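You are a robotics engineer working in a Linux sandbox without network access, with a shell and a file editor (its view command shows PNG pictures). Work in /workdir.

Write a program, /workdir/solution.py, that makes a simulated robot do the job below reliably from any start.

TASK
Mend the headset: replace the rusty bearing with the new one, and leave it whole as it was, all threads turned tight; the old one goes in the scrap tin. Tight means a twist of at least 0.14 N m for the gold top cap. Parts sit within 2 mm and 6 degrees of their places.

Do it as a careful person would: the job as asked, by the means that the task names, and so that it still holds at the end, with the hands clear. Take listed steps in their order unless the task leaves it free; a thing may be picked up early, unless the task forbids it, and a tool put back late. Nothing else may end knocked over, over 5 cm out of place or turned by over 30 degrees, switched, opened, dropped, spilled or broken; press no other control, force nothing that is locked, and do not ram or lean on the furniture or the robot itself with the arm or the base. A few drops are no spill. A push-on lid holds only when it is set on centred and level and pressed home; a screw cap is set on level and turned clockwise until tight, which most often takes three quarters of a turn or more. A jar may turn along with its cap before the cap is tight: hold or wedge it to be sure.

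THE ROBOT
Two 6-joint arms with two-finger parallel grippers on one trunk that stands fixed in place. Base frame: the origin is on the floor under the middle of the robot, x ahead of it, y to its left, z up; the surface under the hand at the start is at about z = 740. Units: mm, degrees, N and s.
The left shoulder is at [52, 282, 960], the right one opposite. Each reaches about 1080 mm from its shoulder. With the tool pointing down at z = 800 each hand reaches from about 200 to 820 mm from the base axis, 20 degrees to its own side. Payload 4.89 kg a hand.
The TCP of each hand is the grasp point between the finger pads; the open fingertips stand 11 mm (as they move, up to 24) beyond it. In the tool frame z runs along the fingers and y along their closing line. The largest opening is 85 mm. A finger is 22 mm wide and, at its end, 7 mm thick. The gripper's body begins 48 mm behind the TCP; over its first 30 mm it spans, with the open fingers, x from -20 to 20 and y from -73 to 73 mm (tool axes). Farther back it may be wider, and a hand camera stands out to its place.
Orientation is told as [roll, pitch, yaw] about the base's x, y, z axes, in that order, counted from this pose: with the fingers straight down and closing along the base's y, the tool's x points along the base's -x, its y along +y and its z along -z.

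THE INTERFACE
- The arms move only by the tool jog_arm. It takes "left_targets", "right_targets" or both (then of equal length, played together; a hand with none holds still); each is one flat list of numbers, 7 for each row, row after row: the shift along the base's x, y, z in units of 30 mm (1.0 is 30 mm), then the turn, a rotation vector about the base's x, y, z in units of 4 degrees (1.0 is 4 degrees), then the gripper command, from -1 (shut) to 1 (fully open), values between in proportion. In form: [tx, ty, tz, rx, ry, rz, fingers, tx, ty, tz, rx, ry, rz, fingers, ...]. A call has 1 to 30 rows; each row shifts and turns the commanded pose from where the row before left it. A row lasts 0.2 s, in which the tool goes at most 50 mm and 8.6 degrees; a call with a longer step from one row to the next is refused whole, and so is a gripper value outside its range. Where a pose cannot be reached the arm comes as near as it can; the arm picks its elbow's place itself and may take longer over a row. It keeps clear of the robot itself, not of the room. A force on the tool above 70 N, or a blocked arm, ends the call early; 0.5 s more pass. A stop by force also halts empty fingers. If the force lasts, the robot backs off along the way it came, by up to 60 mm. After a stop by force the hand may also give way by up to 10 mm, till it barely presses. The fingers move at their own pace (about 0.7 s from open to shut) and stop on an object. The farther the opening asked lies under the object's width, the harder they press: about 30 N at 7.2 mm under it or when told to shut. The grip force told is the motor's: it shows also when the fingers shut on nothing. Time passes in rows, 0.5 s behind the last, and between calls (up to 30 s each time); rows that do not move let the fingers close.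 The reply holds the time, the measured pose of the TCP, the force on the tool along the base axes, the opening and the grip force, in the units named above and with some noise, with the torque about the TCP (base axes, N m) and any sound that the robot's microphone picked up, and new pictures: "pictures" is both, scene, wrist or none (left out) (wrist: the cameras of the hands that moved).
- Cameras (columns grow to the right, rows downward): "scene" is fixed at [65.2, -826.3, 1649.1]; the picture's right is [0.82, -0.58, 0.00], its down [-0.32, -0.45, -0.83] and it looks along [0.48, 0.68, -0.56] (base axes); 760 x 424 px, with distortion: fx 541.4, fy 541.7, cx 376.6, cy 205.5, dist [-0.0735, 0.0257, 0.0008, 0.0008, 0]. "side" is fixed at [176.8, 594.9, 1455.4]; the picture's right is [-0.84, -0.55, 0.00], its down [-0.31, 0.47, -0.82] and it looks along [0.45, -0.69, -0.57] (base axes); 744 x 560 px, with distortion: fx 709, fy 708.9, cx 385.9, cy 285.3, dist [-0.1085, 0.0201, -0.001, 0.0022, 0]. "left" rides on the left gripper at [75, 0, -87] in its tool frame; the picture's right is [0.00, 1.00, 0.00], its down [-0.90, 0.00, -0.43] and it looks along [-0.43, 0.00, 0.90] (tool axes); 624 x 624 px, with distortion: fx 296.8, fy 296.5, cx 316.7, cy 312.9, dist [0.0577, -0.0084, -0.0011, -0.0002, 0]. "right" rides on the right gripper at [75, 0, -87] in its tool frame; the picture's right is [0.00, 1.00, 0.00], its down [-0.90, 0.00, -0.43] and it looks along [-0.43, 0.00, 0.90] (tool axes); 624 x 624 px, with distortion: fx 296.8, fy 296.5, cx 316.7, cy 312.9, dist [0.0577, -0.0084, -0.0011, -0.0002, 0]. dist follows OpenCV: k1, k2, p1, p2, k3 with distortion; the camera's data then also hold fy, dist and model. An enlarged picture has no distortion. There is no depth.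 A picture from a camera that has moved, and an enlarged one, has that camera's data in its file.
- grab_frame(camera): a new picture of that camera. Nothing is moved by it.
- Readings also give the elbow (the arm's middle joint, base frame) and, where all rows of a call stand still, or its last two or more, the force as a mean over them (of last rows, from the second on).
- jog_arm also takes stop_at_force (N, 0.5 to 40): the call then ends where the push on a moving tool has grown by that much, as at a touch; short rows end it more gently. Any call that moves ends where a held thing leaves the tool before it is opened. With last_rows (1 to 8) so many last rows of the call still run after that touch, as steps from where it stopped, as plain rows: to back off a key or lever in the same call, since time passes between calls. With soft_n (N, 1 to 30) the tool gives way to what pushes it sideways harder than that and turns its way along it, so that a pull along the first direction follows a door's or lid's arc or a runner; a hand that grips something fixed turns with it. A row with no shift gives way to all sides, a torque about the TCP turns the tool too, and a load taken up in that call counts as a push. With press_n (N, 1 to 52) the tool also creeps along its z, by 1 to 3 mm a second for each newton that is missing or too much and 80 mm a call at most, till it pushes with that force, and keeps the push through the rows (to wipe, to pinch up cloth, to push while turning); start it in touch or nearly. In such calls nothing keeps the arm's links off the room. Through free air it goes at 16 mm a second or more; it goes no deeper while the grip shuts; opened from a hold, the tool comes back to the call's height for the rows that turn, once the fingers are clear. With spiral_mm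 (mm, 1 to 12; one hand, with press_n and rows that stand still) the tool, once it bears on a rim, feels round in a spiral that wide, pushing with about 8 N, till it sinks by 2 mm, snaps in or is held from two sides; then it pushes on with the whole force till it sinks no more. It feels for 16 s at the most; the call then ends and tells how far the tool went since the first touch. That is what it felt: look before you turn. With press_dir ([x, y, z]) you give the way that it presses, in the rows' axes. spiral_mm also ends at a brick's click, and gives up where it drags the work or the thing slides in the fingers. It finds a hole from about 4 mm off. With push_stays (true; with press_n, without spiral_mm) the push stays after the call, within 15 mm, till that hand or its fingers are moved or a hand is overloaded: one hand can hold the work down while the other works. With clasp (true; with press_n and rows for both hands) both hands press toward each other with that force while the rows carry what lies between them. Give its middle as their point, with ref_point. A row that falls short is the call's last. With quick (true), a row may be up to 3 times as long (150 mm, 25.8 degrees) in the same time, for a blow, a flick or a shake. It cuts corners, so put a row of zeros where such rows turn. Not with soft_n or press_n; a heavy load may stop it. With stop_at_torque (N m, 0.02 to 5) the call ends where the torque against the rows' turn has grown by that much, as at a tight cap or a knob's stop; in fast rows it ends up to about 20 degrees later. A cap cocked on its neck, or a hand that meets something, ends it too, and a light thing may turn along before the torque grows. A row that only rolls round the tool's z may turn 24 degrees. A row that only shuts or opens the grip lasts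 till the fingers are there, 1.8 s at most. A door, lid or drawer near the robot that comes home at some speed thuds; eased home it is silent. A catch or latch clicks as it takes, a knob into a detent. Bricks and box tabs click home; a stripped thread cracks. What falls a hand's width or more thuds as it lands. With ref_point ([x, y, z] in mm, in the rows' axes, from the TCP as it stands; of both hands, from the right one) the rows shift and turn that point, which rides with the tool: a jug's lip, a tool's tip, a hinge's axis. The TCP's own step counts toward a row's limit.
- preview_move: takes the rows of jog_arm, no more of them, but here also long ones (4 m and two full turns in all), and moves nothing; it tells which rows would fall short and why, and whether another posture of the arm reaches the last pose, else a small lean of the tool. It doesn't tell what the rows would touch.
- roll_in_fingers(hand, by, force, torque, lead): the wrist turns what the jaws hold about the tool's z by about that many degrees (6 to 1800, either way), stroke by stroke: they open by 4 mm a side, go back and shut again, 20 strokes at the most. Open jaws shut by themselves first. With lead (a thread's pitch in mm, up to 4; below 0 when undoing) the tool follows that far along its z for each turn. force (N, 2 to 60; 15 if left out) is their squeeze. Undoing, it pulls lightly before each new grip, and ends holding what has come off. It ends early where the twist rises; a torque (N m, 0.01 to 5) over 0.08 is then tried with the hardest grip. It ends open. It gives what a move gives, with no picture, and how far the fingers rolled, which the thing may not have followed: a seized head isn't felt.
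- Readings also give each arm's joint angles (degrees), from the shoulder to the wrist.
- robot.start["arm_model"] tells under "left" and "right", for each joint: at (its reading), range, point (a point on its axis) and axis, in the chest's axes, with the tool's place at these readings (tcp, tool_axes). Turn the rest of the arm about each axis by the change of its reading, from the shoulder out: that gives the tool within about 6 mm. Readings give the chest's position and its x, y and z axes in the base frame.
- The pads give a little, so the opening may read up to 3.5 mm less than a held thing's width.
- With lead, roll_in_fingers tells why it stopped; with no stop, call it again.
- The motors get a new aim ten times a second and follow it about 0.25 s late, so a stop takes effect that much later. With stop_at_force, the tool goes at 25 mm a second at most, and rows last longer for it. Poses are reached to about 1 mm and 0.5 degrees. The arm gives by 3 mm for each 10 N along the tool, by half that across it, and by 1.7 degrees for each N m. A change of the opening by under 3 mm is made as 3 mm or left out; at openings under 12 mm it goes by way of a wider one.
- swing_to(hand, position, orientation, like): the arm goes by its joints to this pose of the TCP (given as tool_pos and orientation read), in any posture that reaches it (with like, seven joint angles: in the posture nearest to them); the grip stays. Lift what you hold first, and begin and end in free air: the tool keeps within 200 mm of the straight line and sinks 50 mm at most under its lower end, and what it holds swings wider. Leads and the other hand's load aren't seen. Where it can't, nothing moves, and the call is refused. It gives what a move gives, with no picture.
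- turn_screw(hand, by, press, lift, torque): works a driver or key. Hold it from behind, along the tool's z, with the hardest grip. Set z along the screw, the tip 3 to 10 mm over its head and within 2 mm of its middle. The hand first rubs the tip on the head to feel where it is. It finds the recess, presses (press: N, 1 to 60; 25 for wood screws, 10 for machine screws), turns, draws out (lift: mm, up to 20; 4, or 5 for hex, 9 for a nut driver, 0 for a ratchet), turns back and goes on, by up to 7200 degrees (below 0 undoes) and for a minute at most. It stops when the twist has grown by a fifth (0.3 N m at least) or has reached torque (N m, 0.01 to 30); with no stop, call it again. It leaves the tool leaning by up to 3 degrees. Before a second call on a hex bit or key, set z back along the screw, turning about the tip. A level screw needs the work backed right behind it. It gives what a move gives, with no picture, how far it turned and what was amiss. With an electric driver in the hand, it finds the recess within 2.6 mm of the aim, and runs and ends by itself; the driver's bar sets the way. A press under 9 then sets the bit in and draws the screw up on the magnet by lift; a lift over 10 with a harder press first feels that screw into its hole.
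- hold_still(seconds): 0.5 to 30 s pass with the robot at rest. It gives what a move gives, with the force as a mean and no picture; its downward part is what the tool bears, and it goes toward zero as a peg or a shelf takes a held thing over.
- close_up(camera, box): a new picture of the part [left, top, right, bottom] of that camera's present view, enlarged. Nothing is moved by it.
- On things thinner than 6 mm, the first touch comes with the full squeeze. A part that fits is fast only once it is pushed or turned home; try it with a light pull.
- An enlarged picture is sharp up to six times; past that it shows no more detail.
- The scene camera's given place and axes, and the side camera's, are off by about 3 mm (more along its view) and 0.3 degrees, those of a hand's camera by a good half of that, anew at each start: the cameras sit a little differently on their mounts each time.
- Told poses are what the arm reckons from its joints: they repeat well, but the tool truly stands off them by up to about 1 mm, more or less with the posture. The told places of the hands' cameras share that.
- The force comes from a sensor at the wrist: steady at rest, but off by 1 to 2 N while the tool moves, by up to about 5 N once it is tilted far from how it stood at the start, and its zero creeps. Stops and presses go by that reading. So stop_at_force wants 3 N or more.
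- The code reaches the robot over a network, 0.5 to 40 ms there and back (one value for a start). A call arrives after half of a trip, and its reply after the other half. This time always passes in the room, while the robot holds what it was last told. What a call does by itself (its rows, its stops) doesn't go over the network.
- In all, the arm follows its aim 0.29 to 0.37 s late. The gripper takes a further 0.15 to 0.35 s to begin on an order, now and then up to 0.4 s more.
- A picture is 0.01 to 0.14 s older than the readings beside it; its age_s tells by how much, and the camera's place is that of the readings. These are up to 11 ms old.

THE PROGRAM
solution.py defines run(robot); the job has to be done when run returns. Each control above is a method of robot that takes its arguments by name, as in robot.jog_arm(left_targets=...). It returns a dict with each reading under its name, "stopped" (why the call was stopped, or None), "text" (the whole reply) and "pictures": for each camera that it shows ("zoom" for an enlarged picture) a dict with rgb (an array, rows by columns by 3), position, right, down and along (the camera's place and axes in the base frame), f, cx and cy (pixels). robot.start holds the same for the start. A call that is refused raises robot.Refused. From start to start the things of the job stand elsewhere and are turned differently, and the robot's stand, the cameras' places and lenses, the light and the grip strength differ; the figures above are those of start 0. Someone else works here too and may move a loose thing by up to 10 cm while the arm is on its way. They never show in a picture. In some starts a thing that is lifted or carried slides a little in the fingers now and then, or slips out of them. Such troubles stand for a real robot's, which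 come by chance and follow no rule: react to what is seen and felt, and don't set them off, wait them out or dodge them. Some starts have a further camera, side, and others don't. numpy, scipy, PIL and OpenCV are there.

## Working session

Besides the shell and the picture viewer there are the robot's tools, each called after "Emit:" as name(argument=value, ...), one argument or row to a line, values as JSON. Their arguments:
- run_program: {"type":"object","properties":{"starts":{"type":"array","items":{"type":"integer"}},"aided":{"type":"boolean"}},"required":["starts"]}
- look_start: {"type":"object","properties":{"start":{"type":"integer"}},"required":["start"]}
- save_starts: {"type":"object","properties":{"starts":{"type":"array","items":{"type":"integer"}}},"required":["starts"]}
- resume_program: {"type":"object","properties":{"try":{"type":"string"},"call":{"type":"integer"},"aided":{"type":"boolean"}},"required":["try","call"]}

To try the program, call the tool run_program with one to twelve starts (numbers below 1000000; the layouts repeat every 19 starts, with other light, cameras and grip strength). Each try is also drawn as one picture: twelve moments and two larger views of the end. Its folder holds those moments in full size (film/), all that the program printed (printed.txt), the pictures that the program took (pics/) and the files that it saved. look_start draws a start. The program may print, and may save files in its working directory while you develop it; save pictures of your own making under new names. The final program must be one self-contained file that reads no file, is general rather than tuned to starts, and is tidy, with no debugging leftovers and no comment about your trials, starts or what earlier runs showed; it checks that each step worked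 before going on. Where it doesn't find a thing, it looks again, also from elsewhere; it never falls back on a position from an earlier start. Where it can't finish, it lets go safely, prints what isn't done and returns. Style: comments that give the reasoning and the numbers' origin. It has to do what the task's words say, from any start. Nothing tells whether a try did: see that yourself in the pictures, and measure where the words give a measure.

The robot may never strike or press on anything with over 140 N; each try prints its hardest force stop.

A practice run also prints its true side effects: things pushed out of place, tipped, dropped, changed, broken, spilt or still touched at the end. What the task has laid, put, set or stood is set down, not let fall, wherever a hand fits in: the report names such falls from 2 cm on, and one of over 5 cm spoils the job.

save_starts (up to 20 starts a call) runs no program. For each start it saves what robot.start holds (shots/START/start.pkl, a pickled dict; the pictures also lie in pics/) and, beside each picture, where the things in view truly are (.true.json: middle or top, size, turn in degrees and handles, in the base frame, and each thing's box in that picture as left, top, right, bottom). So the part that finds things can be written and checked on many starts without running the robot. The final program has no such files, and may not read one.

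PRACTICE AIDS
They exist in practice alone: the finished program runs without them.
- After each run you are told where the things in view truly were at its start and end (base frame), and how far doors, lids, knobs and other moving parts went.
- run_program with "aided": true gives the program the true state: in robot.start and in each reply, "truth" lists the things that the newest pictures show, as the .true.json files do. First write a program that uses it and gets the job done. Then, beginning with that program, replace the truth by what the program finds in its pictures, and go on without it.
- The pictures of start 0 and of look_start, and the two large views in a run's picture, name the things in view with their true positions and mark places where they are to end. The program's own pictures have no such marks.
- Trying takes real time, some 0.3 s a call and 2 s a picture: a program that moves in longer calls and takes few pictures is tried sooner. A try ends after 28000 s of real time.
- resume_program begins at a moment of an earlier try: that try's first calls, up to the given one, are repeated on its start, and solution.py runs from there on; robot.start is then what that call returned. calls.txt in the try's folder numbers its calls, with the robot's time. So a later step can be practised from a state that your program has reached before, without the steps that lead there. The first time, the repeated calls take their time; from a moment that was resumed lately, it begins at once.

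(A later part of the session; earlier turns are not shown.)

Emit:
run_program(
  starts=[0,1,3,4,6,9,12,16],
  aided=true,
)

```text
start 0: the program ran to its end; ended at 384 s after 249 calls; force stops 2, the hardest at 78 N; side effects: hs cap on the floor; picture: runs/009_start0/film.png
truly, at the start (base frame, mm): green head tube middle [605.0, 25.0, 815.0], turned -90.0 degrees; new bearing middle [588.0, -87.0, 762.0], turned -90.0 degrees; black bearing cover middle [605.0, 25.0, 862.0], turned -90.0 degrees; red steerer sleeve middle [605.0, 25.0, 875.0], turned -90.0 degrees; short black stem middle [573.0, 25.0, 903.0], turned -90.0 degrees; gold top cap middle [605.0, 25.0, 924.0], turned -90.0 degrees; scrap tin top [678.0, -127.0, 744.0], turned -80.0 degrees; black cog spacer middle [575.0, 310.0, 761.0], turned -90.0 degrees
truly, at the end (base frame, mm): green head tube middle [605.0, 25.0, 815.0], turned -88.0 degrees; new bearing middle [605.0, 25.0, 855.0], turned -89.0 degrees; black bearing cover middle [605.0, 25.0, 863.0], turned -89.0 degrees; red steerer sleeve middle [605.0, 25.0, 876.0], turned -86.0 degrees; short black stem middle [554.0, 34.0, 763.0], turned -59.0 degrees; gold top cap middle [-1108.0, 1393.0, 17.0], turned 142.0 degrees; rusty bearing middle [678.0, -127.0, 748.0], turned -88.0 degrees; scrap tin top [678.0, -127.0, 744.0], turned -80.0 degrees; scrap tin middle [678.0, -127.0, 754.0], turned -80.0 degrees; black cog spacer middle [575.0, 310.0, 761.0], turned -90.0 degrees; black cog spacer middle [645.0, 310.0, 761.0], turned -90.0 degrees; black cog spacer middle [715.0, 310.0, 761.0], turned -90.0 degrees; headset leaflet middle [952.0, -19.0, 873.0], turned -84.0 degrees; red lockring middle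 [805.0, 310.0, 760.0], turned -90.0 degrees; black cog spacer middle [575.0, 380.0, 761.0], turned -90.0 degrees; gold base shim middle [645.0, 380.0, 761.0], turned -90.0 degrees
 -164.9 
 300.9 screw 1485 [605.2  24.5 944.7] e [0. 0. 0.] o [ -0.2  -0.2 -24.3] F [-0.1 -0.1  5.1] Tz 0.03 w 0.0 j6 0.1 
 307.2 screw 1650 [605.   25.5 945. ] e [0. 0. 0.] o [ -0.3   0.  170.7] F [-1.   0.8  5.8] Tz 0.03 w 0.0 j6 -164.8 
 322.6 screw 1815 [604.8  24.  944.9] e [0. 0. 0.] o [ -0.2  -0.2 -24.2] F [-0.5 -1.2  5.6] Tz 0.04 w 0.0 j6 0.2 
 328.8 screw 1980 [605.3  24.8 944.9] e [0. 0. 0.] o [ -0.1   0.  170.9] F [0.3 0.4 3.8] Tz 0.01 w 0.0 j6 -164.6 
 343.5 screw 2145 [604.9  24.5 944.8] e [0. 0. 0.] o [ -0.3  -0.1 -24. ] F [-0.3 -1.   3.1] Tz 0.03 w 0.0 j6 0.4 
 349.8 screw 2310 [604.5  24.1 944.8] e [0. 0. 0.] o [ -0.1  -0.2 171.1] F [ 1.2 -0.7  3.8] Tz 0.02 w 0.0 j6 -164.4 
 363.5 screw 2475 [605.1  25.1 944.7] e [0. 0. 0.] o [ -0.3   0.1 -23.7] F [-0.3  0.6  3.5] Tz 0.03 w 0.0 j6 0.7 
 369.7 screw 2640 [604.8  25.5 944.8] e [0. 0. 0.] o [ -0.2  -0.3 171.1] F [-0.3  0.   4.4] Tz 0.01 w 0.0 j6 -164.5 
 377.6 more [604.8  24.5 944.9] e [-0.1 -0.4  1.2] o [  0.   -0.2 138.4] F [-0.4  1.2  4.8] Tz 0.04 w 0.0 j6 162.9 
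 378.5 more [605.1  24.6 944.9] e [ 0.2 -0.3  1.2] o [ -0.1  -0.1 135.3] F [0.3 1.2 2.8] Tz 0.01 w 0.0 j6 159.8 
 379.4 more [605.2  25.  944.8] e [0.3 0.1 1.1] o [ -0.2   0.2 132.3] F [1.5 0.  4. ] Tz 0.03 w 0.0 j6 156.8 
 380.2 more [604.7  24.8 944.8] e [-0.2 -0.1  1.1] o [ -0.2   0.  129.3] F [-1.1  1.7  4.9] Tz 0.01 w 0.0 j6 153.8 
 381.1 more [605.1  24.9 944.8] e [0.2 0.  1.1] o [ -0.2   0.1 126.2] F [0.8 1.4 3. ] Tz 0.01 w 0.0 j6 150.7 
 381.9 more [604.8  24.9 944.8] e [-0.1  0.   1.1] o [ -0.2   0.2 123.4] F [0.  0.5 3. ] Tz 0.0 w 0.0 j6 147.9 
cap {'name': 'gold top cap', 'centre': [-1108.0, 1393.0, 17.0], 'size': [34.0, 34.0, 20.0], 'yaw': 142.0, 'tilt': 90, 'foot_top_z': [-4.0, 39.0]}
stem {'name': 'short black stem', 'centre': [554.0, 34.0, 763.0], 'size': [40.0, 116.0, 40.0], 'yaw': -59.0, 'tilt': 91, 'foot_top_z': [740.0, 786.0]}
sleeve {'name': 'red steerer sleeve', 'centre': [605.0, 25.0, 876.0], 'size': [34.0, 34.0, 15.0], 'yaw': -86.0, 'tilt': 0, 'foot_top_z': [868.0, 883.0]}
cover {'name': 'black bearing cover', 'centre': [605.0, 25.0, 863.0], 'size': [46.0, 46.0, 12.0], 'yaw': -89.0, 'tilt': 0, 'foot_top_z': [857.0, 868.0]}
rusty {'name': 'rusty bearing', 'centre': [678.0, -127.0, 748.0], 'size': [41.0, 41.0, 8.0], 'yaw': -88.0, 'tilt': 0, 'foot_top_z': [744.0, 752.0]}
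new {'name': 'new bearing', 'centre': [605.0, 25.0, 855.0], 'size': [41.0, 41.0, 8.0], 'yaw': -89.0, 'tilt': 0, 'foot_top_z': [851.0, 859.0]}

start 1: the program ran to its end; ended at 265 s after 195 calls; force stops 1, the hardest at 80 N; side effects: none; picture: runs/009_start1/film.png
truly, at the start (base frame, mm): green head tube middle [905.0, -175.0, 815.0], turned -90.0 degrees; new bearing middle [888.0, -287.0, 762.0], turned -90.0 degrees; black bearing cover middle [905.0, -175.0, 862.0], turned -90.0 degrees; red steerer sleeve middle [905.0, -175.0, 875.0], turned -90.0 degrees; short black stem middle [873.0, -175.0, 903.0], turned -90.0 degrees; gold top cap middle [905.0, -175.0, 924.0], turned -90.0 degrees; scrap tin top [895.0, -381.0, 744.0], turned 19.0 degrees
truly, at the end (base frame, mm): green head tube middle [905.0, -175.0, 815.0], turned -90.0 degrees; new bearing middle [888.0, -287.0, 762.0], turned -90.0 degrees; black bearing cover middle [905.0, -175.0, 862.0], turned -90.0 degrees; red steerer sleeve middle [905.0, -175.0, 876.0], turned 163.0 degrees; short black stem middle [889.0, -203.0, 903.0], turned -30.0 degrees; gold top cap middle [905.0, -175.0, 928.0], turned 22.0 degrees; scrap tin top [889.0, -287.0, 770.0], turned 21.0 degrees; scrap tin middle [889.0, -287.0, 780.0], turned 21.0 degrees; black cog spacer middle [875.0, 110.0, 761.0], turned -90.0 degrees; black cog spacer middle [945.0, 110.0, 761.0], turned -90.0 degrees; black cog spacer middle [1015.0, 110.0, 761.0], turned -90.0 degrees; headset leaflet middle [1251.0, -143.0, 873.0], turned -94.0 degrees; red lockring middle [1105.0, 110.0, 760.0], turned -90.0 degrees; black cog spacer middle [875.0, 180.0, 761.0], turned -90.0 degrees; gold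 base shim middle [945.0, 180.0, 761.0], turned -90.0 degrees; black cog spacer middle [1015.0, 180.0, 761.0], turned -90.0 degrees
.4  794.3] e [-0.3 -0.1 -0.1] o [-0.4  0.  -0.1] F [ 0.4 -0.6 -0.9] Tz 0.02 w 35.4 j6 -4.4 
       cap held rel [  0.1  -0.6 -15.3] abs [770.0, -343.0, 779.0] -46.0 29
       cap over rel [  0.   -0.8 -15.3] abs [905.0, -176.0, 949.0] -46.0 29
 237.5 over [ 905.  -175.2  964.3] e [ 0.  -0.1 -0.1] o [-0.4  0.  -0.1] F [ 0.5 -0.9 -0.1] Tz 0.03 w 35.4 j6 7.6 
 243.7 cap in [ 905.4 -174.9  947.5] e [0. 0. 0.] o [ -0.2  -0.1 172.8] F [ 0.3 -0.8  1.3] Tz 0.03 w 35.4 j6 -165.5 stopped in row 10 (right hand): the force on the tool changed by as much as was asked; the commanded pose now 
 248.6 screw 330 [ 904.4 -175.   945.9] e [0. 0. 0.] o [   0.1   -0.1 -157.4] F [ 0.3 -0.6  3.1] Tz 0.07 w 35.4 j6 164.8 
 258.0 screw 450 [ 905.1 -175.1  946. ] e [0. 0. 0.] o [-0.2  0.  53.4] F [ 0.6 -0.5  1.5] Tz -0.09 w 34.7 j6 -46.0 stopped in row 6 (right hand): the torque grew by the amount asked; the commanded pose is now the measured one
 258.8 more [ 905.1 -175.1  946. ] e [0. 0. 0.] o [-0.2  0.  51. ] F [ 0.6 -0.5  0.2] Tz 0.15 w 34.7 j6 -43.6 
 259.6 more [ 905.1 -175.1  946. ] e [0. 0. 0.] o [-0.2  0.  48. ] F [ 0.6 -0.5  0.3] Tz 0.13 w 34.7 j6 -40.6 
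 260.5 more [ 905.1 -175.1  946. ] e [0. 0. 0.] o [-0.2  0.  45.2] F [ 0.4 -0.4  0.3] Tz 0.14 w 34.7 j6 -37.7 
 261.3 more [ 905.1 -175.1  946. ] e [0. 0. 0.] o [-0.2  0.  42.1] F [ 0.4 -0.3  0.5] Tz 0.12 w 34.7 j6 -34.6 
 262.1 more [ 905.1 -175.1  946. ] e [0. 0. 0.] o [-0.2  0.  39. ] F [ 0.5 -0.6  0.5] Tz 0.11 w 34.7 j6 -31.5 
 262.9 more [ 905.1 -175.1  946. ] e [0. 0. 0.] o [-0.2  0.  36. ] F [ 0.4 -0.6  0.1] Tz 0.13 w 34.7 j6 -28.5 
cap {'name': 'gold top cap', 'centre': [905.0, -175.0, 928.0], 'size': [34.0, 34.0, 20.0], 'yaw': 22.0, 'tilt': 0, 'foot_top_z': [918.0, 938.0]}
stem {'name': 'short black stem', 'centre': [889.0, -203.0, 903.0], 'size': [40.0, 116.0, 40.0], 'yaw': -30.0, 'tilt': 1, 'foot_top_z': [882.0, 924.0]}
sleeve {'name': 'red steerer sleeve', 'centre': [905.0, -175.0, 876.0], 'size': [34.0, 34.0, 15.0], 'yaw': 163.0, 'tilt': 0, 'foot_top_z': [868.0, 883.0]}
cover {'name': 'black bearing cover', 'centre': [905.0, -175.0, 862.0], 'size': [46.0, 46.0, 12.0], 'yaw': -90.0, 'tilt': 0, 'foot_top_z': [857.0, 868.0]}
rusty {'name': 'rusty bearing', 'centre': [905.0, -175.0, 855.0], 'size': [41.0, 41.0, 8.0], 'yaw': -90.0, 'tilt': 0, 'foot_top_z': [851.0, 859.0]}
new {'name': 'new bearing', 'centre': [888.0, -287.0, 762.0], 'size': [41.0, 41.0, 8.0], 'yaw': -90.0, 'tilt': 0, 'foot_top_z': [758.0, 766.0]}

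start 3: the program ran to its end; ended at 422 s after 271 calls; force stops 12, the hardest at 110 N; side effects: none; picture: runs/009_start3/film.png
truly, at the start (base frame, mm): green head tube middle [605.0, 225.0, 815.0], turned -90.0 degrees; new bearing middle [588.0, 113.0, 762.0], turned -90.0 degrees; black bearing cover middle [605.0, 225.0, 862.0], turned -90.0 degrees; red steerer sleeve middle [605.0, 225.0, 875.0], turned -90.0 degrees; short black stem middle [573.0, 225.0, 903.0], turned -90.0 degrees; gold top cap middle [605.0, 225.0, 924.0], turned -90.0 degrees; scrap tin top [682.0, 41.0, 744.0], turned -80.0 degrees; black cog spacer middle [575.0, 510.0, 761.0], turned -90.0 degrees; black cog spacer middle [645.0, 510.0, 761.0], turned -90.0 degrees; black cog spacer middle [575.0, 580.0, 761.0], turned -90.0 degrees; gold base shim middle [645.0, 580.0, 761.0], turned -90.0 degrees
truly, at the end (base frame, mm): green head tube middle [605.0, 225.0, 815.0], turned -90.0 degrees; new bearing middle [605.0, 225.0, 855.0], turned -90.0 degrees; black bearing cover middle [605.0, 225.0, 862.0], turned -91.0 degrees; red steerer sleeve middle [605.0, 225.0, 876.0], turned 141.0 degrees; short black stem middle [596.0, 195.0, 903.0], turned -16.0 degrees; gold top cap middle [523.0, 170.0, 741.0], turned -47.0 degrees; rusty bearing middle [682.0, 41.0, 748.0], turned -89.0 degrees; scrap tin top [682.0, 41.0, 744.0], turned -80.0 degrees; scrap tin middle [682.0, 41.0, 754.0], turned -80.0 degrees; black cog spacer middle [575.0, 510.0, 761.0], turned -90.0 degrees; black cog spacer middle [645.0, 510.0, 761.0], turned -90.0 degrees; headset leaflet middle [947.0, 179.0, 873.0], turned -93.0 degrees; black cog spacer middle [715.0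, 510.0, 761.0], turned -90.0 degrees; red lockring middle [805.0, 510.0, 760.0], turned -90.0 degrees; black cog spacer middle [575.0, 580.0, 761.0], turned -90.0 degrees; gold base shim middle [645.0, 580.0, 761.0], turned -90.0 degrees
25.1 999.7] e [0. 0. 0.] o [ -0.2  -0.1 -16.7] F [ 0.  -0.1  0.4] Tz 0.01 w 0.0 j6 -10.5 
 345.7 screw 1501 [604.7 225.1 982.1] e [0. 0. 0.] o [  0.    0.  178.5] F [ 0.  -0.5  1. ] Tz 0.0 w 0.0 j6 -175.2 
 359.2 screw 1666 [604.5 224.9 964.1] e [0. 0. 0.] o [ -0.1   0.  -16.6] F [ 0.  -0.3  0.8] Tz 0.0 w 0.0 j6 -10.4 
 365.4 screw 1831 [604.9 224.5 947.2] e [0. 0. 0.] o [  0.   -0.1 178.4] F [-0.1 -0.3  0.5] Tz 0.0 w 0.0 j6 -175.3 
 379.7 screw 1996 [605.2 225.3 944.2] e [0. 0. 0.] o [ -0.1  -0.1 -16.4] F [-0.9 -1.7  3.9] Tz 0.01 w 0.0 j6 -10.1 
 386.0 screw 2161 [605.2 225.1 944.2] e [0. 0. 0.] o [  0.    0.2 178.6] F [-0.1 -0.6  6.2] Tz 0.05 w 0.0 j6 -175.1 
 400.8 screw 2326 [604.6 225.3 943.2] e [0. 0. 0.] o [ -0.1   0.1 -16.3] F [-0.8 -1.   4.1] Tz 0.03 w 36.8 j6 -10.0 
 407.1 screw 2491 [605.  224.8 943.2] e [0. 0. 0.] o [ -0.1   0.1 178.8] F [ 0.5 -0.6  4.2] Tz 0.02 w 36.8 j6 -174.9 
 415.7 more [605.1 224.8 943.3] e [ 0.1 -0.2  0.3] o [ -0.2  -0.1 146.1] F [-0.3 -1.   3.3] Tz 0.03 w 37.1 j6 152.4 
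 416.6 more [605.  224.7 943.3] e [ 0.  -0.4  0.3] o [ -0.2  -0.1 143. ] F [-0.3 -0.8  3.5] Tz 0.02 w 37.1 j6 149.4 
 417.4 more [605.  224.7 943.3] e [ 0.  -0.4  0.3] o [ -0.2   0.  139.8] F [ 0.1 -0.6  3.6] Tz 0.03 w 37.1 j6 146.2 
 418.3 more [604.9 224.7 943.3] e [-0.1 -0.4  0.3] o [ -0.2   0.1 136.8] F [-0.1 -0.9  3.6] Tz 0.03 w 37.1 j6 143.2 
 419.1 more [604.9 224.6 943.3] e [-0.1 -0.5  0.3] o [ -0.2   0.1 134.1] F [-0.3 -0.9  4. ] Tz 0.02 w 37.1 j6 140.5 
 420.0 more [604.8 224.6 943.3] e [-0.2 -0.5  0.3] o [ -0.2   0.1 130.9] F [ 0.3 -1.3  3.4] Tz 0.04 w 37.1 j6 137.3 
cap {'name': 'gold top cap', 'centre': [523.0, 170.0, 741.0], 'size': [34.0, 34.0, 20.0], 'yaw': -47.0, 'tilt': 0, 'foot_top_z': [732.0, 751.0]}
stem {'name': 'short black stem', 'centre': [596.0, 195.0, 903.0], 'size': [40.0, 116.0, 40.0], 'yaw': -16.0, 'tilt': 1, 'foot_top_z': [882.0, 924.0]}
sleeve {'name': 'red steerer sleeve', 'centre': [605.0, 225.0, 876.0], 'size': [34.0, 34.0, 15.0], 'yaw': 141.0, 'tilt': 0, 'foot_top_z': [868.0, 883.0]}
cover {'name': 'black bearing cover', 'centre': [605.0, 225.0, 862.0], 'size': [46.0, 46.0, 12.0], 'yaw': -91.0, 'tilt': 0, 'foot_top_z': [857.0, 868.0]}
rusty {'name': 'rusty bearing', 'centre': [682.0, 41.0, 748.0], 'size': [41.0, 41.0, 8.0], 'yaw': -89.0, 'tilt': 0, 'foot_top_z': [744.0, 752.0]}
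new {'name': 'new bearing', 'centre': [605.0, 225.0, 855.0], 'size': [41.0, 41.0, 8.0], 'yaw': -90.0, 'tilt': 0, 'foot_top_z': [851.0, 859.0]}

start 4: the program ran to its end; ended at 404 s after 244 calls; force stops 1, the hardest at 87 N; side effects: none; picture: runs/009_start4/film.png
truly, at the start (base frame, mm): green head tube middle [855.0, 75.0, 815.0], turned -90.0 degrees; new bearing middle [838.0, -37.0, 762.0], turned -90.0 degrees; black bearing cover middle [855.0, 75.0, 862.0], turned -90.0 degrees; red steerer sleeve middle [855.0, 75.0, 875.0], turned -90.0 degrees; short black stem middle [823.0, 75.0, 903.0], turned -90.0 degrees; gold top cap middle [855.0, 75.0, 924.0], turned -90.0 degrees; scrap tin top [927.0, -88.0, 744.0], turned -80.0 degrees; black cog spacer middle [825.0, 360.0, 761.0], turned -90.0 degrees
truly, at the end (base frame, mm): green head tube middle [855.0, 75.0, 815.0], turned -92.0 degrees; new bearing middle [855.0, 75.0, 855.0], turned -97.0 degrees; black bearing cover middle [855.0, 75.0, 862.0], turned -97.0 degrees; red steerer sleeve middle [855.0, 75.0, 876.0], turned -105.0 degrees; short black stem middle [841.0, 46.0, 903.0], turned -26.0 degrees; gold top cap middle [745.0, 57.0, 741.0], turned -109.0 degrees; rusty bearing middle [926.0, -88.0, 748.0], turned -90.0 degrees; scrap tin top [927.0, -88.0, 744.0], turned -80.0 degrees; scrap tin middle [927.0, -88.0, 754.0], turned -80.0 degrees; black cog spacer middle [825.0, 360.0, 761.0], turned -90.0 degrees; black cog spacer middle [895.0, 360.0, 761.0], turned -90.0 degrees; black cog spacer middle [965.0, 360.0, 761.0], turned -90.0 degrees; headset leaflet middle [1204.0, 85.0, 873.0], turned -86.0 degrees; red lockring middle [1055.0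, 360.0, 760.0], turned -90.0 degrees; black cog spacer middle [825.0, 430.0, 761.0], turned -90.0 degrees; gold base shim middle [895.0, 430.0, 761.0], turned -90.0 degrees
 75.7 946.1] e [0. 0. 0.] o [  0.3   0.2 -14.5] F [-2.7  3.7  4.8] Tz 0.0 w 35.0 j6 0.1 
 323.0 screw 1650 [854.9  75.  945.8] e [0. 0. 0.] o [   0.1   -0.1 -179.8] F [-0.6 -1.6  3.8] Tz 0.02 w 35.0 j6 -165.3 
 339.5 screw 1815 [855.2  75.3 946. ] e [0. 0. 0.] o [  0.3   0.1 -14.7] F [-2.6  2.5  4.6] Tz -0.02 w 35.7 j6 0.0 
 346.2 screw 1980 [854.8  75.  945.9] e [0. 0. 0.] o [   0.1   -0.2 -179.4] F [-0.4 -1.   3.4] Tz 0.01 w 35.7 j6 -164.9 
 359.7 screw 2145 [854.9  75.7 945.9] e [0. 0. 0.] o [  0.    0.  -14.7] F [0.3 1.7 3.5] Tz 0.0 w 35.0 j6 -0.2 
 366.0 screw 2310 [854.9  74.8 945.7] e [0. 0. 0.] o [  -0.1   -0.2 -179.5] F [0.  0.5 4.4] Tz 0.01 w 35.0 j6 -165.0 
 382.5 screw 2475 [855.4  75.4 945.8] e [0. 0. 0.] o [  0.3   0.1 -14.4] F [-2.   2.4  3.9] Tz 0.02 w 35.0 j6 0.2 
 388.8 screw 2640 [854.9  75.1 945.7] e [0. 0. 0.] o [   0.1    0.2 -179.2] F [-0.8  0.8  4.2] Tz 0.02 w 35.0 j6 -164.7 
 396.9 more [855.5  75.5 944. ] e [-0.  -0.2  0. ] o [  0.3  -0.2 147.7] F [-0.5  0.1  0. ] Tz -0.02 w 0.0 j6 162.2 
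 397.8 more [855.4  75.4 943.9] e [-0.1 -0.1 -0.1] o [  0.3  -0.2 144.8] F [ 0.2  0.5 -0.2] Tz -0.01 w 0.0 j6 159.3 
 398.7 more [855.4  75.4 943.9] e [-0.  -0.1 -0. ] o [  0.3  -0.2 141.7] F [-0.4  0.1  0.6] Tz -0.03 w 0.0 j6 156.2 
 399.6 more [855.4  75.4 943.9] e [-0. -0. -0.] o [  0.3  -0.2 138.7] F [-0.1  0.7  0.1] Tz -0.01 w 0.0 j6 153.2 
 400.4 more [855.4  75.3 943.9] e [-0.  -0.1 -0. ] o [  0.3  -0.2 135.8] F [-0.2  0.   0.2] Tz -0.02 w 0.0 j6 150.3 
 401.3 more [855.4  75.3 943.9] e [-0. -0. -0.] o [  0.3  -0.2 132.7] F [-0.2  0.4  0.5] Tz -0.01 w 0.0 j6 147.2 
cap {'name': 'gold top cap', 'centre': [745.0, 57.0, 741.0], 'size': [34.0, 34.0, 20.0], 'yaw': -109.0, 'tilt': 0, 'foot_top_z': [732.0, 751.0]}
stem {'name': 'short black stem', 'centre': [841.0, 46.0, 903.0], 'size': [40.0, 116.0, 40.0], 'yaw': -26.0, 'tilt': 1, 'foot_top_z': [881.0, 924.0]}
sleeve {'name': 'red steerer sleeve', 'centre': [855.0, 75.0, 876.0], 'size': [34.0, 34.0, 15.0], 'yaw': -105.0, 'tilt': 0, 'foot_top_z': [868.0, 883.0]}
cover {'name': 'black bearing cover', 'centre': [855.0, 75.0, 862.0], 'size': [46.0, 46.0, 12.0], 'yaw': -97.0, 'tilt': 0, 'foot_top_z': [857.0, 868.0]}
rusty {'name': 'rusty bearing', 'centre': [926.0, -88.0, 748.0], 'size': [41.0, 41.0, 8.0], 'yaw': -90.0, 'tilt': 0, 'foot_top_z': [744.0, 752.0]}
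new {'name': 'new bearing', 'centre': [855.0, 75.0, 855.0], 'size': [41.0, 41.0, 8.0], 'yaw': -97.0, 'tilt': 0, 'foot_top_z': [851.0, 859.0]}

start 6: the program crashed; ended at 257 s after 189 calls; force stops 4, the hardest at 115 N; side effects: none; picture: runs/009_start6/film.png
truly, at the start (base frame, mm): green head tube middle [555.0, -225.0, 815.0], turned -90.0 degrees; new bearing middle [538.0, -337.0, 762.0], turned -90.0 degrees; black bearing cover middle [555.0, -225.0, 862.0], turned -90.0 degrees; red steerer sleeve middle [555.0, -225.0, 875.0], turned -90.0 degrees; short black stem middle [523.0, -225.0, 903.0], turned -90.0 degrees; gold top cap middle [555.0, -225.0, 924.0], turned -90.0 degrees; rusty bearing middle [555.0, -225.0, 855.0], turned -90.0 degrees; scrap tin top [631.0, -374.0, 744.0], turned -92.0 degrees; black cog spacer middle [525.0, 60.0, 761.0], turned -90.0 degrees; black cog spacer middle [595.0, 60.0, 761.0], turned -90.0 degrees; black cog spacer middle [525.0, 130.0, 761.0], turned -90.0 degrees; scrap tin middle [631.0, -374.0, 754.0], turned -92.0 degrees; gold base shim middle [595.0, 130.0, 761.0], turned -90.0 degrees; black cog spacer middle [665.0, 60.0, 761.0], turned -90.0 degrees
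truly, at the end (base frame, mm): crown race middle [555.0, -225.0, 771.0], turned -90.0 degrees; new bearing middle [555.0, -225.0, 774.0], turned -90.0 degrees; green head tube middle [555.0, -225.0, 815.0], turned -90.0 degrees; new bearing middle [555.0, -225.0, 855.0], turned -90.0 degrees; black bearing cover middle [555.0, -225.0, 862.0], turned -90.0 degrees; red steerer sleeve middle [555.0, -225.0, 876.0], turned -90.0 degrees; short black stem middle [523.0, -224.0, 903.0], turned -92.0 degrees; gold top cap middle [454.0, -256.0, 750.0], turned 159.0 degrees; rusty bearing middle [632.0, -374.0, 748.0], turned -90.0 degrees; scrap tin top [631.0, -374.0, 744.0], turned -92.0 degrees; scrap tin middle [631.0, -374.0, 754.0], turned -92.0 degrees; black cog spacer middle [525.0, 60.0, 761.0], turned -90.0 degrees; black cog spacer middle [595.0, 60.0, 761.0], turned -90.0 degrees
, -311.0, 789.0] -88.0 0
       stem over rel [-32.7   0.2  -8.3] abs [522.0, -224.0, 950.0] -90.0 0
 238.2 over [ 554.7 -224.2  958.3] e [-0.2  0.4 -0.2] o [-0.1  0.3  0.1] F [ 0.2 -0.7 -0.7] Tz 0.0 w 36.7 j6 6.9 
 240.9 slid on [ 555.6 -225.   911.8] e [ 0.6 -0.   3. ] o [0.  0.2 0.1] F [ 3. -1.  7.] Tz 0.02 w 36.4 j6 6.9 
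      bottom 883.0
       stem fitted rel [-31.1   0.  -65.3] abs [523.0, -225.0, 903.0] -90.0 1
       cap above rel [  4.4   0.2 -85.6] abs [454.0, -256.0, 750.0] 159.0 180
 251.3 shut cap [ 454.4 -255.3  832.6] e [-1.2  0.   0.5] o [ 1.8 -7.2  1.1] F [-4.6 -1.5  6.5] Tz -0.03 w 0.0 j6 2.4 
 252.4 DROP [ 453.7 -255.5  860.1] e [-1.9 -0.2 -2. ] o [ 1.5 -6.2  1.2] F [-2.7 -0.9 -2.3] Tz 0.05 w 0.0 j6 2.4 
None
[]
   lost cap {'name': 'gold top cap', 'centre': [454.0, -256.0, 750.0], 'size': [34.0, 34.0, 20.0], 'yaw': 159.0, 'tilt': 180, 'foot_top_z': [740.0, 759.0]}
Traceback (most recent call last):
  File "solution.py", line 141, in persist
    if not held: grab(k)
                 ~~~~^^^
  File "solution.py", line 118, in grab
    else: a.dz(30,step=15)
          ~~~~^^^^^^^^^^^^
  File "solution.py", line 38, in dz
    def dz(s,d,**kw): return s.go(s.p+[0,0,d],**kw)
                             ~~~~^^^^^^^^^^^^^^^^^^
  File "solution.py", line 35, in go
    s.jog(rows[:30],**kw); rows=rows[30:]
    ~~~~~^^^^^^^^^^^^^^^^
  File "solution.py", line 23, in jog
    s.show('DROP'); print(s.last['stopped']); print([l for l in s.last['text'].split('\n') if 'sound' in l or 'heard' in l]); s.held=None; raise Dropped()
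                                                                                                                                           ^^^^^^^^^^^^^^^
<run_path>.Dropped

During handling of the above exception, another exception occurred:

Traceback (most recent call last):
  File "solution.py", line 154, in run
    for k in ('new','cover','sleeve','stem','cap'): persist(k,fit)
                                                    ~~~~~~~^^^^^^^
  File "solution.py", line 143, in persist
    except Dropped: lost(k); held=False
                    ~~~~^^^
  File "solution.py", line 98, in lost
    if t['tilt']>10: raise RuntimeError('tilted')
                     ^^^^^^^^^^^^^^^^^^^^^^^^^^^^
RuntimeError: tilted

start 9: the program ran to its end; ended at 268 s after 206 calls; force stops 3, the hardest at 96 N; side effects: none; picture: runs/009_start9/film.png
truly, at the start (base frame, mm): green head tube middle [705.0, 25.0, 815.0], turned -90.0 degrees; new bearing middle [688.0, -87.0, 762.0], turned -90.0 degrees; black bearing cover middle [705.0, 25.0, 862.0], turned -90.0 degrees; red steerer sleeve middle [705.0, 25.0, 875.0], turned -90.0 degrees; short black stem middle [673.0, 25.0, 903.0], turned -90.0 degrees; gold top cap middle [705.0, 25.0, 924.0], turned -90.0 degrees; scrap tin top [781.0, -111.0, 744.0], turned -95.0 degrees
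truly, at the end (base frame, mm): green head tube middle [705.0, 25.0, 815.0], turned -90.0 degrees; new bearing middle [706.0, 25.0, 857.0], turned -128.0 degrees; black bearing cover middle [705.0, 25.0, 865.0], turned -85.0 degrees; red steerer sleeve middle [705.0, 25.0, 878.0], turned -102.0 degrees; short black stem middle [675.0, 37.0, 905.0], turned -112.0 degrees; gold top cap middle [705.0, 25.0, 928.0], turned -46.0 degrees; rusty bearing middle [781.0, -111.0, 748.0], turned -90.0 degrees; scrap tin top [781.0, -111.0, 744.0], turned -95.0 degrees; scrap tin middle [781.0, -111.0, 754.0], turned -95.0 degrees; black cog spacer middle [675.0, 310.0, 761.0], turned -90.0 degrees; black cog spacer middle [745.0, 310.0, 761.0], turned -90.0 degrees; headset leaflet middle [1052.0, 47.0, 873.0], turned -95.0 degrees; black cog spacer middle [815.0, 310.0, 761.0], turned -90.0 degrees; red lockring middle [905.0, 310.0, 760.0], turned -90.0 degrees; black cog spacer middle [675.0, 380.0, 761.0], turned -90.0 degrees; gold base shim middle [745.0, 380.0, 761.0], turned -90.0 degrees
eld rel [  1.    0.3 -17.1] abs [626.0, -134.0, 779.0] 166.0 7
       cap over rel [ -1.   -0.4 -17.9] abs [679.0, 1.0, 949.0] 166.0 6
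 242.0 over [680.    1.4 966.9] e [0. 0. 0.] o [-2.2  3.6  0.4] F [-5.7 -3.3  0.6] Tz 0.06 w 35.2 j6 23.0 stopped in row 11 (left hand): the force on the tool passed its limit at 78 N (the readings are from after the
 247.3 cap in [704.5  25.4 949.6] e [0. 0. 0.] o [ -2.2   3.3 142.1] F [-0.9 -0.1  0.9] Tz 0.0 w 35.2 j6 163.8 stopped in row 10 (left hand): the force on the tool changed by as much as was asked; the commanded pose now l
 252.7 screw 329 [704.6  25.  949.3] e [0. 0. 0.] o [ -1.8   3.4 172.2] F [-0.6 -1.5  3.3] Tz 0.0 w 35.2 j6 -165.6 
 260.5 screw 337 [704.6  24.9 949.1] e [0. 0. 0.] o [ -1.9   3.2 134.7] F [-1.4 -0.7 -0.9] Tz 0.01 w 34.8 j6 156.2 stopped in row 2 (left hand): the torque grew by the amount asked; the commanded pose is now the measured one
 261.4 more [704.6  24.7 949.2] e [ 0.  -0.1  0. ] o [ -2.    3.2 132.2] F [-1.3 -0.8  0. ] Tz 0.0 w 34.8 j6 153.7 
 262.2 more [703.8  24.5 949. ] e [-0.4 -0.1 -0.1] o [ -2.    3.2 129.5] F [-0.7 -0.3 -0.9] Tz 0.01 w 34.8 j6 150.9 
 263.0 more [703.8  24.5 949. ] e [-0.2 -0.1 -0. ] o [ -2.    3.2 126.2] F [-1.2 -0.5 -0.8] Tz 0.0 w 34.8 j6 147.6 
 263.9 more [703.8  24.5 949. ] e [-0.1 -0.  -0. ] o [ -2.    3.2 123.4] F [-1.  -0.5 -0.5] Tz 0.0 w 34.8 j6 144.7 
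 264.7 more [704.2  24.7 948.9] e [ 0.2  0.1 -0.1] o [ -1.9   3.2 120.3] F [-0.4 -0.2 -0.7] Tz 0.03 w 34.8 j6 141.5 
 265.5 more [704.1  24.7 949. ] e [0. 0. 0.] o [ -1.8   3.2 117.1] F [-1.3 -0.2 -0.3] Tz 0.0 w 34.8 j6 138.2 
cap {'name': 'gold top cap', 'centre': [705.0, 25.0, 928.0], 'size': [34.0, 34.0, 20.0], 'yaw': -46.0, 'tilt': 0, 'foot_top_z': [919.0, 938.0]}
stem {'name': 'short black stem', 'centre': [675.0, 37.0, 905.0], 'size': [40.0, 116.0, 40.0], 'yaw': -112.0, 'tilt': 1, 'foot_top_z': [884.0, 927.0]}
sleeve {'name': 'red steerer sleeve', 'centre': [705.0, 25.0, 878.0], 'size': [34.0, 34.0, 15.0], 'yaw': -102.0, 'tilt': 2, 'foot_top_z': [870.0, 886.0]}
cover {'name': 'black bearing cover', 'centre': [705.0, 25.0, 865.0], 'size': [46.0, 46.0, 12.0], 'yaw': -85.0, 'tilt': 3, 'foot_top_z': [857.0, 872.0]}
rusty {'name': 'rusty bearing', 'centre': [781.0, -111.0, 748.0], 'size': [41.0, 41.0, 8.0], 'yaw': -90.0, 'tilt': 0, 'foot_top_z': [744.0, 752.0]}
new {'name': 'new bearing', 'centre': [706.0, 25.0, 857.0], 'size': [41.0, 41.0, 8.0], 'yaw': -128.0, 'tilt': 5, 'foot_top_z': [851.0, 863.0]}

start 12: the program crashed; ended at 229 s after 177 calls; force stops 4, the hardest at 110 N; side effects: none; picture: runs/009_start12/film.png
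truly, at the start (base frame, mm): green head tube middle [555.0, 75.0, 815.0], turned -90.0 degrees; new bearing middle [538.0, -37.0, 762.0], turned -90.0 degrees; black bearing cover middle [555.0, 75.0, 862.0], turned -90.0 degrees; red steerer sleeve middle [555.0, 75.0, 875.0], turned -90.0 degrees; short black stem middle [523.0, 75.0, 903.0], turned -90.0 degrees; gold top cap middle [555.0, 75.0, 924.0], turned -90.0 degrees; scrap tin top [632.0, -91.0, 744.0], turned -93.0 degrees; black cog spacer middle [595.0, 360.0, 761.0], turned -90.0 degrees; black cog spacer middle [525.0, 360.0, 761.0], turned -90.0 degrees; black cog spacer middle [525.0, 430.0, 761.0], turned -90.0 degrees; gold base shim middle [595.0, 430.0, 761.0], turned -90.0 degrees; black cog spacer middle [665.0, 360.0, 761.0], turned -90.0 degrees
truly, at the end (base frame, mm): green head tube middle [555.0, 75.0, 815.0], turned -90.0 degrees; new bearing middle [555.0, 75.0, 855.0], turned -90.0 degrees; black bearing cover middle [555.0, 75.0, 862.0], turned -90.0 degrees; red steerer sleeve middle [555.0, 75.0, 875.0], turned -90.0 degrees; short black stem middle [523.0, 78.0, 903.0], turned -95.0 degrees; gold top cap middle [479.0, 17.0, 750.0], turned -11.0 degrees; rusty bearing middle [633.0, -91.0, 748.0], turned -90.0 degrees; scrap tin top [632.0, -91.0, 744.0], turned -93.0 degrees; scrap tin middle [632.0, -91.0, 754.0], turned -93.0 degrees; black cog spacer middle [525.0, 360.0, 761.0], turned -90.0 degrees; black cog spacer middle [595.0, 360.0, 761.0], turned -90.0 degrees
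 212.6 over [555.4  75.  959.1] e [0.2 0.  0.1] o [ 0.  -0.1  0.1] F [ 0.1 -0.6 -1.5] Tz 0.0 w 36.3 j6 22.2 
 214.7 slid on [555.3  74.5 937.1] e [0. 0. 0.] o [ 0.1 -0.2  0.1] F [ 0.  -0.2  1.2] Tz 0.02 w 36.3 j6 22.2 stopped in row 8 (left hand): the force on the tool changed by as much as was asked; the commanded pose now li
      bottom 908.3000000000001
       stem fitted rel [-32.8  -0.6 -44.6] abs [522.0, 75.0, 925.0] -89.0 5
       cap above rel [  -1.7    3.5 -167.3] abs [479.0, 17.0, 750.0] -11.0 180
 223.9 shut cap [481.5  12.2 908.3] e [-0.1  0.1  1. ] o [ 4.5 -3.3  1.1] F [0.  0.4 0.3] Tz 0.01 w 0.0 j6 34.4 
 224.9 DROP [481.7  12.  937.8] e [ 0.1 -0.1  0.2] o [ 4.5 -3.3  1.1] F [0.3 0.2 0. ] Tz 0.02 w 0.0 j6 34.4 
None
[]
   lost cap {'name': 'gold top cap', 'centre': [479.0, 17.0, 750.0], 'size': [34.0, 34.0, 20.0], 'yaw': -11.0, 'tilt': 180, 'foot_top_z': [740.0, 759.0]}
Traceback (most recent call last):
  File "solution.py", line 141, in persist
    if not held: grab(k)
                 ~~~~^^^
  File "solution.py", line 118, in grab
    else: a.dz(30,step=15)
          ~~~~^^^^^^^^^^^^
  File "solution.py", line 38, in dz
    def dz(s,d,**kw): return s.go(s.p+[0,0,d],**kw)
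                             ~~~~^^^^^^^^^^^^^^^^^^
  File "solution.py", line 35, in go
    s.jog(rows[:30],**kw); rows=rows[30:]
    ~~~~~^^^^^^^^^^^^^^^^
  File "solution.py", line 23, in jog
    s.show('DROP'); print(s.last['stopped']); print([l for l in s.last['text'].split('\n') if 'sound' in l or 'heard' in l]); s.held=None; raise Dropped()
                                                                                                                                           ^^^^^^^^^^^^^^^
<run_path>.Dropped

During handling of the above exception, another exception occurred:

Traceback (most recent call last):
  File "solution.py", line 154, in run
    for k in ('new','cover','sleeve','stem','cap'): persist(k,fit)
                                                    ~~~~~~~^^^^^^^
  File "solution.py", line 143, in persist
    except Dropped: lost(k); held=False
                    ~~~~^^^
  File "solution.py", line 98, in lost
    if t['tilt']>10: raise RuntimeError('tilted')
                     ^^^^^^^^^^^^^^^^^^^^^^^^^^^^
RuntimeError: tilted

start 16: the program ran to its end; ended at 300 s after 205 calls; force stops 0; side effects: none; picture: runs/009_start16/film.png
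truly, at the start (base frame, mm): green head tube middle [805.0, 25.0, 815.0], turned -90.0 degrees; new bearing middle [788.0, -87.0, 762.0], turned -90.0 degrees; black bearing cover middle [805.0, 25.0, 862.0], turned -90.0 degrees; red steerer sleeve middle [805.0, 25.0, 875.0], turned -90.0 degrees; short black stem middle [773.0, 25.0, 903.0], turned -90.0 degrees; gold top cap middle [805.0, 25.0, 924.0], turned -90.0 degrees; scrap tin top [665.0, 13.0, 744.0], turned 120.0 degrees
truly, at the end (base frame, mm): crown race middle [805.0, 25.0, 771.0], turned -90.0 degrees; new bearing middle [805.0, 25.0, 774.0], turned -90.0 degrees; green head tube middle [805.0, 25.0, 815.0], turned -91.0 degrees; new bearing middle [805.0, 25.0, 855.0], turned -93.0 degrees; black bearing cover middle [805.0, 25.0, 862.0], turned -103.0 degrees; red steerer sleeve middle [805.0, 25.0, 875.0], turned -99.0 degrees; short black stem middle [836.0, 31.0, 903.0], turned 101.0 degrees; gold top cap middle [805.0, 25.0, 925.0], turned -16.0 degrees; rusty bearing middle [665.0, 13.0, 748.0], turned -90.0 degrees; scrap tin top [665.0, 13.0, 744.0], turned 120.0 degrees; scrap tin middle [665.0, 13.0, 754.0], turned 120.0 degrees; black cog spacer middle [775.0, 310.0, 761.0], turned -90.0 degrees; black cog spacer middle [845.0, 310.0, 761.0], turned -90.0 degrees; black cog spacer middle [915.0, 310.0, 761.0], turned -90.0 degrees; headset leaflet middle [1165.0, -16.0, 873.0], turned -92.0 degrees; red lockring middle [1005.0, 310.0, 760.0], turned -90.0 degrees
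abs [805.0, 25.0, 940.0] -25.0 1
 246.9 over [805.4  24.5 964.2] e [ 0.2 -0.2  0. ] o [ 0.1  0.  -0.1] F [ 0.9 -0.5  0.2] Tz 0.03 w 34.3 j6 18.8 
 252.0 cap in [804.8  25.1 952.8] e [0. 0. 0.] o [  0.    0.2 146. ] F [1.  0.1 1.4] Tz 0.05 w 34.3 j6 164.8 stopped in row 8 (left hand): the force on the tool changed by as much as was asked; the commanded pose now li
 257.9 screw 330 [804.7  24.8 951.9] e [0. 0. 0.] o [  0.1   0.2 176.4] F [ 1.6 -0.4  3.9] Tz 0.09 w 34.3 j6 -164.8 
 270.0 screw 660 [805.   24.8 949.8] e [0. 0. 0.] o [  0.1   0.1 176. ] F [ 0.8 -0.2  3. ] Tz 0.05 w 34.3 j6 -165.2 
 281.9 screw 990 [804.7  24.7 947.9] e [0. 0. 0.] o [  0.2   0.  176.3] F [ 1.  -0.4  2.6] Tz 0.05 w 34.7 j6 -165.0 
 292.5 screw 1200 [804.9  24.9 945.9] e [0. 0. 0.] o [  0.1   0.  -64.4] F [ 1.4 -0.8  2. ] Tz -0.11 w 34.3 j6 -45.6 stopped in row 10 (left hand): the torque grew by the amount asked; the commanded pose is now the measured one
 293.4 more [804.9  24.9 945.9] e [0. 0. 0.] o [  0.1   0.  -66.2] F [ 0.6 -0.6  1.7] Tz 0.11 w 34.3 j6 -47.4 
 294.3 more [804.9  24.9 945.9] e [0. 0. 0.] o [  0.1   0.  -69.2] F [ 0.9 -0.7  0.9] Tz 0.13 w 34.3 j6 -50.4 
 295.2 more [804.9  24.9 945.9] e [0. 0. 0.] o [  0.1   0.  -72.2] F [1.6 0.1 0.7] Tz 0.12 w 34.3 j6 -53.4 
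 296.1 more [805.   24.9 945.9] e [0. 0. 0.] o [  0.1   0.  -75.2] F [ 0.3 -0.7  1.3] Tz 0.13 w 34.3 j6 -56.4 
 296.9 more [804.9  24.9 945.9] e [-0.  0.  0.] o [  0.1   0.  -78.3] F [-0.3 -0.3  0.8] Tz 0.15 w 34.3 j6 -59.5 
 297.8 more [805.  25. 946.] e [0.  0.1 0. ] o [  0.1   0.1 -81.3] F [ 1.  -0.7  0.8] Tz 0.15 w 34.3 j6 -62.5 
cap {'name': 'gold top cap', 'centre': [805.0, 25.0, 925.0], 'size': [34.0, 34.0, 20.0], 'yaw': -16.0, 'tilt': 0, 'foot_top_z': [915.0, 935.0]}
stem {'name': 'short black stem', 'centre': [836.0, 31.0, 903.0], 'size': [40.0, 116.0, 40.0], 'yaw': 101.0, 'tilt': 1, 'foot_top_z': [881.0, 924.0]}
sleeve {'name': 'red steerer sleeve', 'centre': [805.0, 25.0, 875.0], 'size': [34.0, 34.0, 15.0], 'yaw': -99.0, 'tilt': 0, 'foot_top_z': [868.0, 883.0]}
cover {'name': 'black bearing cover', 'centre': [805.0, 25.0, 862.0], 'size': [46.0, 46.0, 12.0], 'yaw': -103.0, 'tilt': 0, 'foot_top_z': [857.0, 868.0]}
rusty {'name': 'rusty bearing', 'centre': [665.0, 13.0, 748.0], 'size': [41.0, 41.0, 8.0], 'yaw': -90.0, 'tilt': 0, 'foot_top_z': [744.0, 752.0]}
new {'name': 'new bearing', 'centre': [805.0, 25.0, 855.0], 'size': [41.0, 41.0, 8.0], 'yaw': -93.0, 'tilt': 0, 'foot_top_z': [851.0, 859.0]}
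```

```bash
cd /workdir; for d in runs/009*; do echo $d $(stat -c %y $d/01_survey.pkl | cut -c12-19) $(stat -c %y $d/printed.txt| cut -c12-19); done
```

```text
runs/009_start0 11:32:03 11:41:35
runs/009_start1 11:31:25 11:39:52
runs/009_start12 11:31:21 11:38:11
runs/009_start16 11:31:24 11:40:40
runs/009_start3 11:32:08 11:43:55
runs/009_start4 11:32:03 11:46:12
runs/009_start6 11:32:07 11:39:49
runs/009_start9 11:31:21 11:39:27
```

```bash
cd /workdir; for d in runs/009*; do echo "== $d"; grep -E "DROP|lost|MOVED|limit|blocked|^stopped|bottom|touch" $d/printed.txt | sed -E "s/ e \[[^]]*\]//; s/ Tz [-0-9.]+//; s/ j6 [-0-9.]+//; s/'size.*'yaw'/yaw/; s/\{'name': //; s/ +/ /g; s/ o \[[^]]*\]//; s/ F \[[^]]*\]//; s/the force on the tool (changed|passed its)/F/; s/by as much.*//; s/\(the readings.*//" | cut -c1-170 | awk '/bottom/{b=b" "substr($2,1,5);next}{print}END{print "bottoms",b}' | head -14; done
```

```text
== runs/009_start0
 11.0 touch cap [605.4 24.7 958.6] w 0.0 stopped in row 6 (left hand): F 
 129.9 touch tube [605.5 25.3 877.3] w 44.4 stopped in row 8 (left hand): F 
 206.0 DROP [500.1 -38.6 894.4] w 22.8 stopped in row 5 (left hand): the held thing left the tool; the commanded pose is now the measured one
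stopped in row 5 (left hand): the held thing left the tool; the commanded pose is now the measured one
 lost stem 'short black stem', 'centre': [464.0, -55.0, 760.0], yaw: -81.0, 'tilt': 0, 'foot_top_z': [740.0, 780.0]}
MOVED cap
bottoms  854.3 856.8 908.1 907.4
== runs/009_start1
 12.4 touch cap [ 905.1 -175.7 957.9] w 0.0 stopped in row 7 (right hand): F 
 136.9 touch tube [ 904.8 -174.6 876.5] w 44.9 stopped in row 8 (right hand): F 
bottoms  849.0 856.6 906.8 907.3
== runs/009_start12
 11.0 touch cap [554.7 74.9 958. ] w 0.0 stopped in row 7 (left hand): F 
 130.8 touch tube [554.6 74.7 876.8] w 44.3 stopped in row 8 (left hand): F 
 224.9 DROP [481.7 12. 937.8] w 0.0 
 lost cap 'gold top cap', 'centre': [479.0, 17.0, 750.0], yaw: -11.0, 'tilt': 180, 'foot_top_z': [740.0, 759.0]}
 s.show('DROP'); print(s.last['stopped']); print([l for l in s.last['text'].split('\n') if 'sound' in l or 'heard' in l]); s.held=None; raise Dropped()
 except Dropped: lost(k); held=False
 File "solution.py", line 98, in lost
bottoms  853.7 856.8 908.0 908.3
== runs/009_start16
 13.1 touch cap [805.1 24.2 958. ] w 0.0 stopped in row 7 (left hand): F 
 143.8 touch tube [805. 25. 876.7] w 44.5 stopped in row 8 (left hand): F 
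bottoms  854.2 907.6 871.9 886.6
== runs/009_start3
 11.7 touch cap [604.9 224.8 957.9] w 0.0 stopped in row 7 (left hand): F 
 135.8 touch tube [605.3 225.1 876.5] w 44.4 stopped in row 8 (left hand): F 
 229.5 DROP [522. 166.2 934.6] w 0.0 
 lost cap 'gold top cap', 'centre': [523.0, 170.0, 741.0], yaw: -47.0, 'tilt': 0, 'foot_top_z': [732.0, 751.0]}
 240.7 DROP [525.9 166.9 921.7] w 0.0 
 lost cap 'gold top cap', 'centre': [523.0, 170.0, 741.0], yaw: -47.0, 'tilt': 0, 'foot_top_z': [732.0, 751.0]}
 253.1 DROP [524.3 167.4 922.1] w 0.0 
 lost cap 'gold top cap', 'centre': [523.0, 170.0, 741.0], yaw: -47.0, 'tilt': 0, 'foot_top_z': [732.0, 751.0]}
 269.1 DROP [526.8 168. 919. ] w 35.3 stopped in row 2 (left hand): the held thing left the tool; the commanded pose is now the measured one
stopped in row 2 (left hand): the held thing left the tool; the commanded pose is now the measured one
 lost cap 'gold top cap', 'centre': [523.0, 170.0, 741.0], yaw: -47.0, 'tilt': 0, 'foot_top_z': [732.0, 751.0]}
 281.3 DROP [530.4 165.7 890.5] w 0.0 stopped in row 2 (left hand): the held thing left the tool; the commanded pose is now the measured one
stopped in row 2 (left hand): the held thing left the tool; the commanded pose is now the measured one
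 lost cap 'gold top cap', 'centre': [523.0, 170.0, 741.0], yaw: -47.0, 'tilt': 0, 'foot_top_z': [732.0, 751.0]}
== runs/009_start4
 11.4 touch cap [854.8 74.7 957.3] w 0.0 stopped in row 7 (left hand): F 
 137.1 touch tube [855.1 75. 876.3] w 44.8 stopped in row 8 (left hand): F 
 161.6 DROP [837.7 -36.5 890. ] w 0.0 
 lost new 'new bearing', 'centre': [838.0, -37.0, 762.0], yaw: -90.0, 'tilt': 0, 'foot_top_z': [758.0, 766.0]}
bottoms  854.1 856.6 907.9 907.6
== runs/009_start6
 12.4 touch cap [ 554.2 -225.2 957.4] w 0.0 stopped in row 7 (right hand): F 
 137.4 touch tube [ 555. -225.2 875.9] w 44.5 stopped in row 8 (right hand): F 
 142.2 DROP [ 555.5 -225.3 955.7] w 30.5 stopped in row 6 (right hand): the held thing left the tool; the commanded pose is now the measured one
stopped in row 6 (right hand): the held thing left the tool; the commanded pose is now the measured one
 lost rusty 'rusty bearing', 'centre': [555.0, -225.0, 857.0], yaw: -89.0, 'tilt': 6, 'foot_top_z': [851.0, 864.0]}
 153.8 touch tube [ 555.1 -225.1 876.1] w 44.5 stopped in row 8 (right hand): F 
 252.4 DROP [ 453.7 -255.5 860.1] w 0.0 
 lost cap 'gold top cap', 'centre': [454.0, -256.0, 750.0], yaw: 159.0, 'tilt': 180, 'foot_top_z': [740.0, 759.0]}
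 s.show('DROP'); print(s.last['stopped']); print([l for l in s.last['text'].split('\n') if 'sound' in l or 'heard' in l]); s.held=None; raise Dropped()
 except Dropped: lost(k); held=False
 File "solution.py", line 98, in lost
bottoms  853.4 858.6 868.1 883.0
== runs/009_start9
 10.9 touch cap [705.4 24.8 957.4] w 0.0 stopped in row 7 (left hand): F 
 132.8 touch tube [705.5 25.2 876.3] w 44.5 stopped in row 8 (left hand): F 
 156.8 DROP [716. -90.2 809. ] w 0.0 
 lost new 'new bearing', 'centre': [684.0, -87.0, 763.0], yaw: -125.0, 'tilt': 8, 'foot_top_z': [756.0, 771.0]}
 242.0 over [680. 1.4 966.9] w 35.2 stopped in row 11 (left hand): F limit at 78 N 
bottoms  853.1 908.0 908.1 908.2
```

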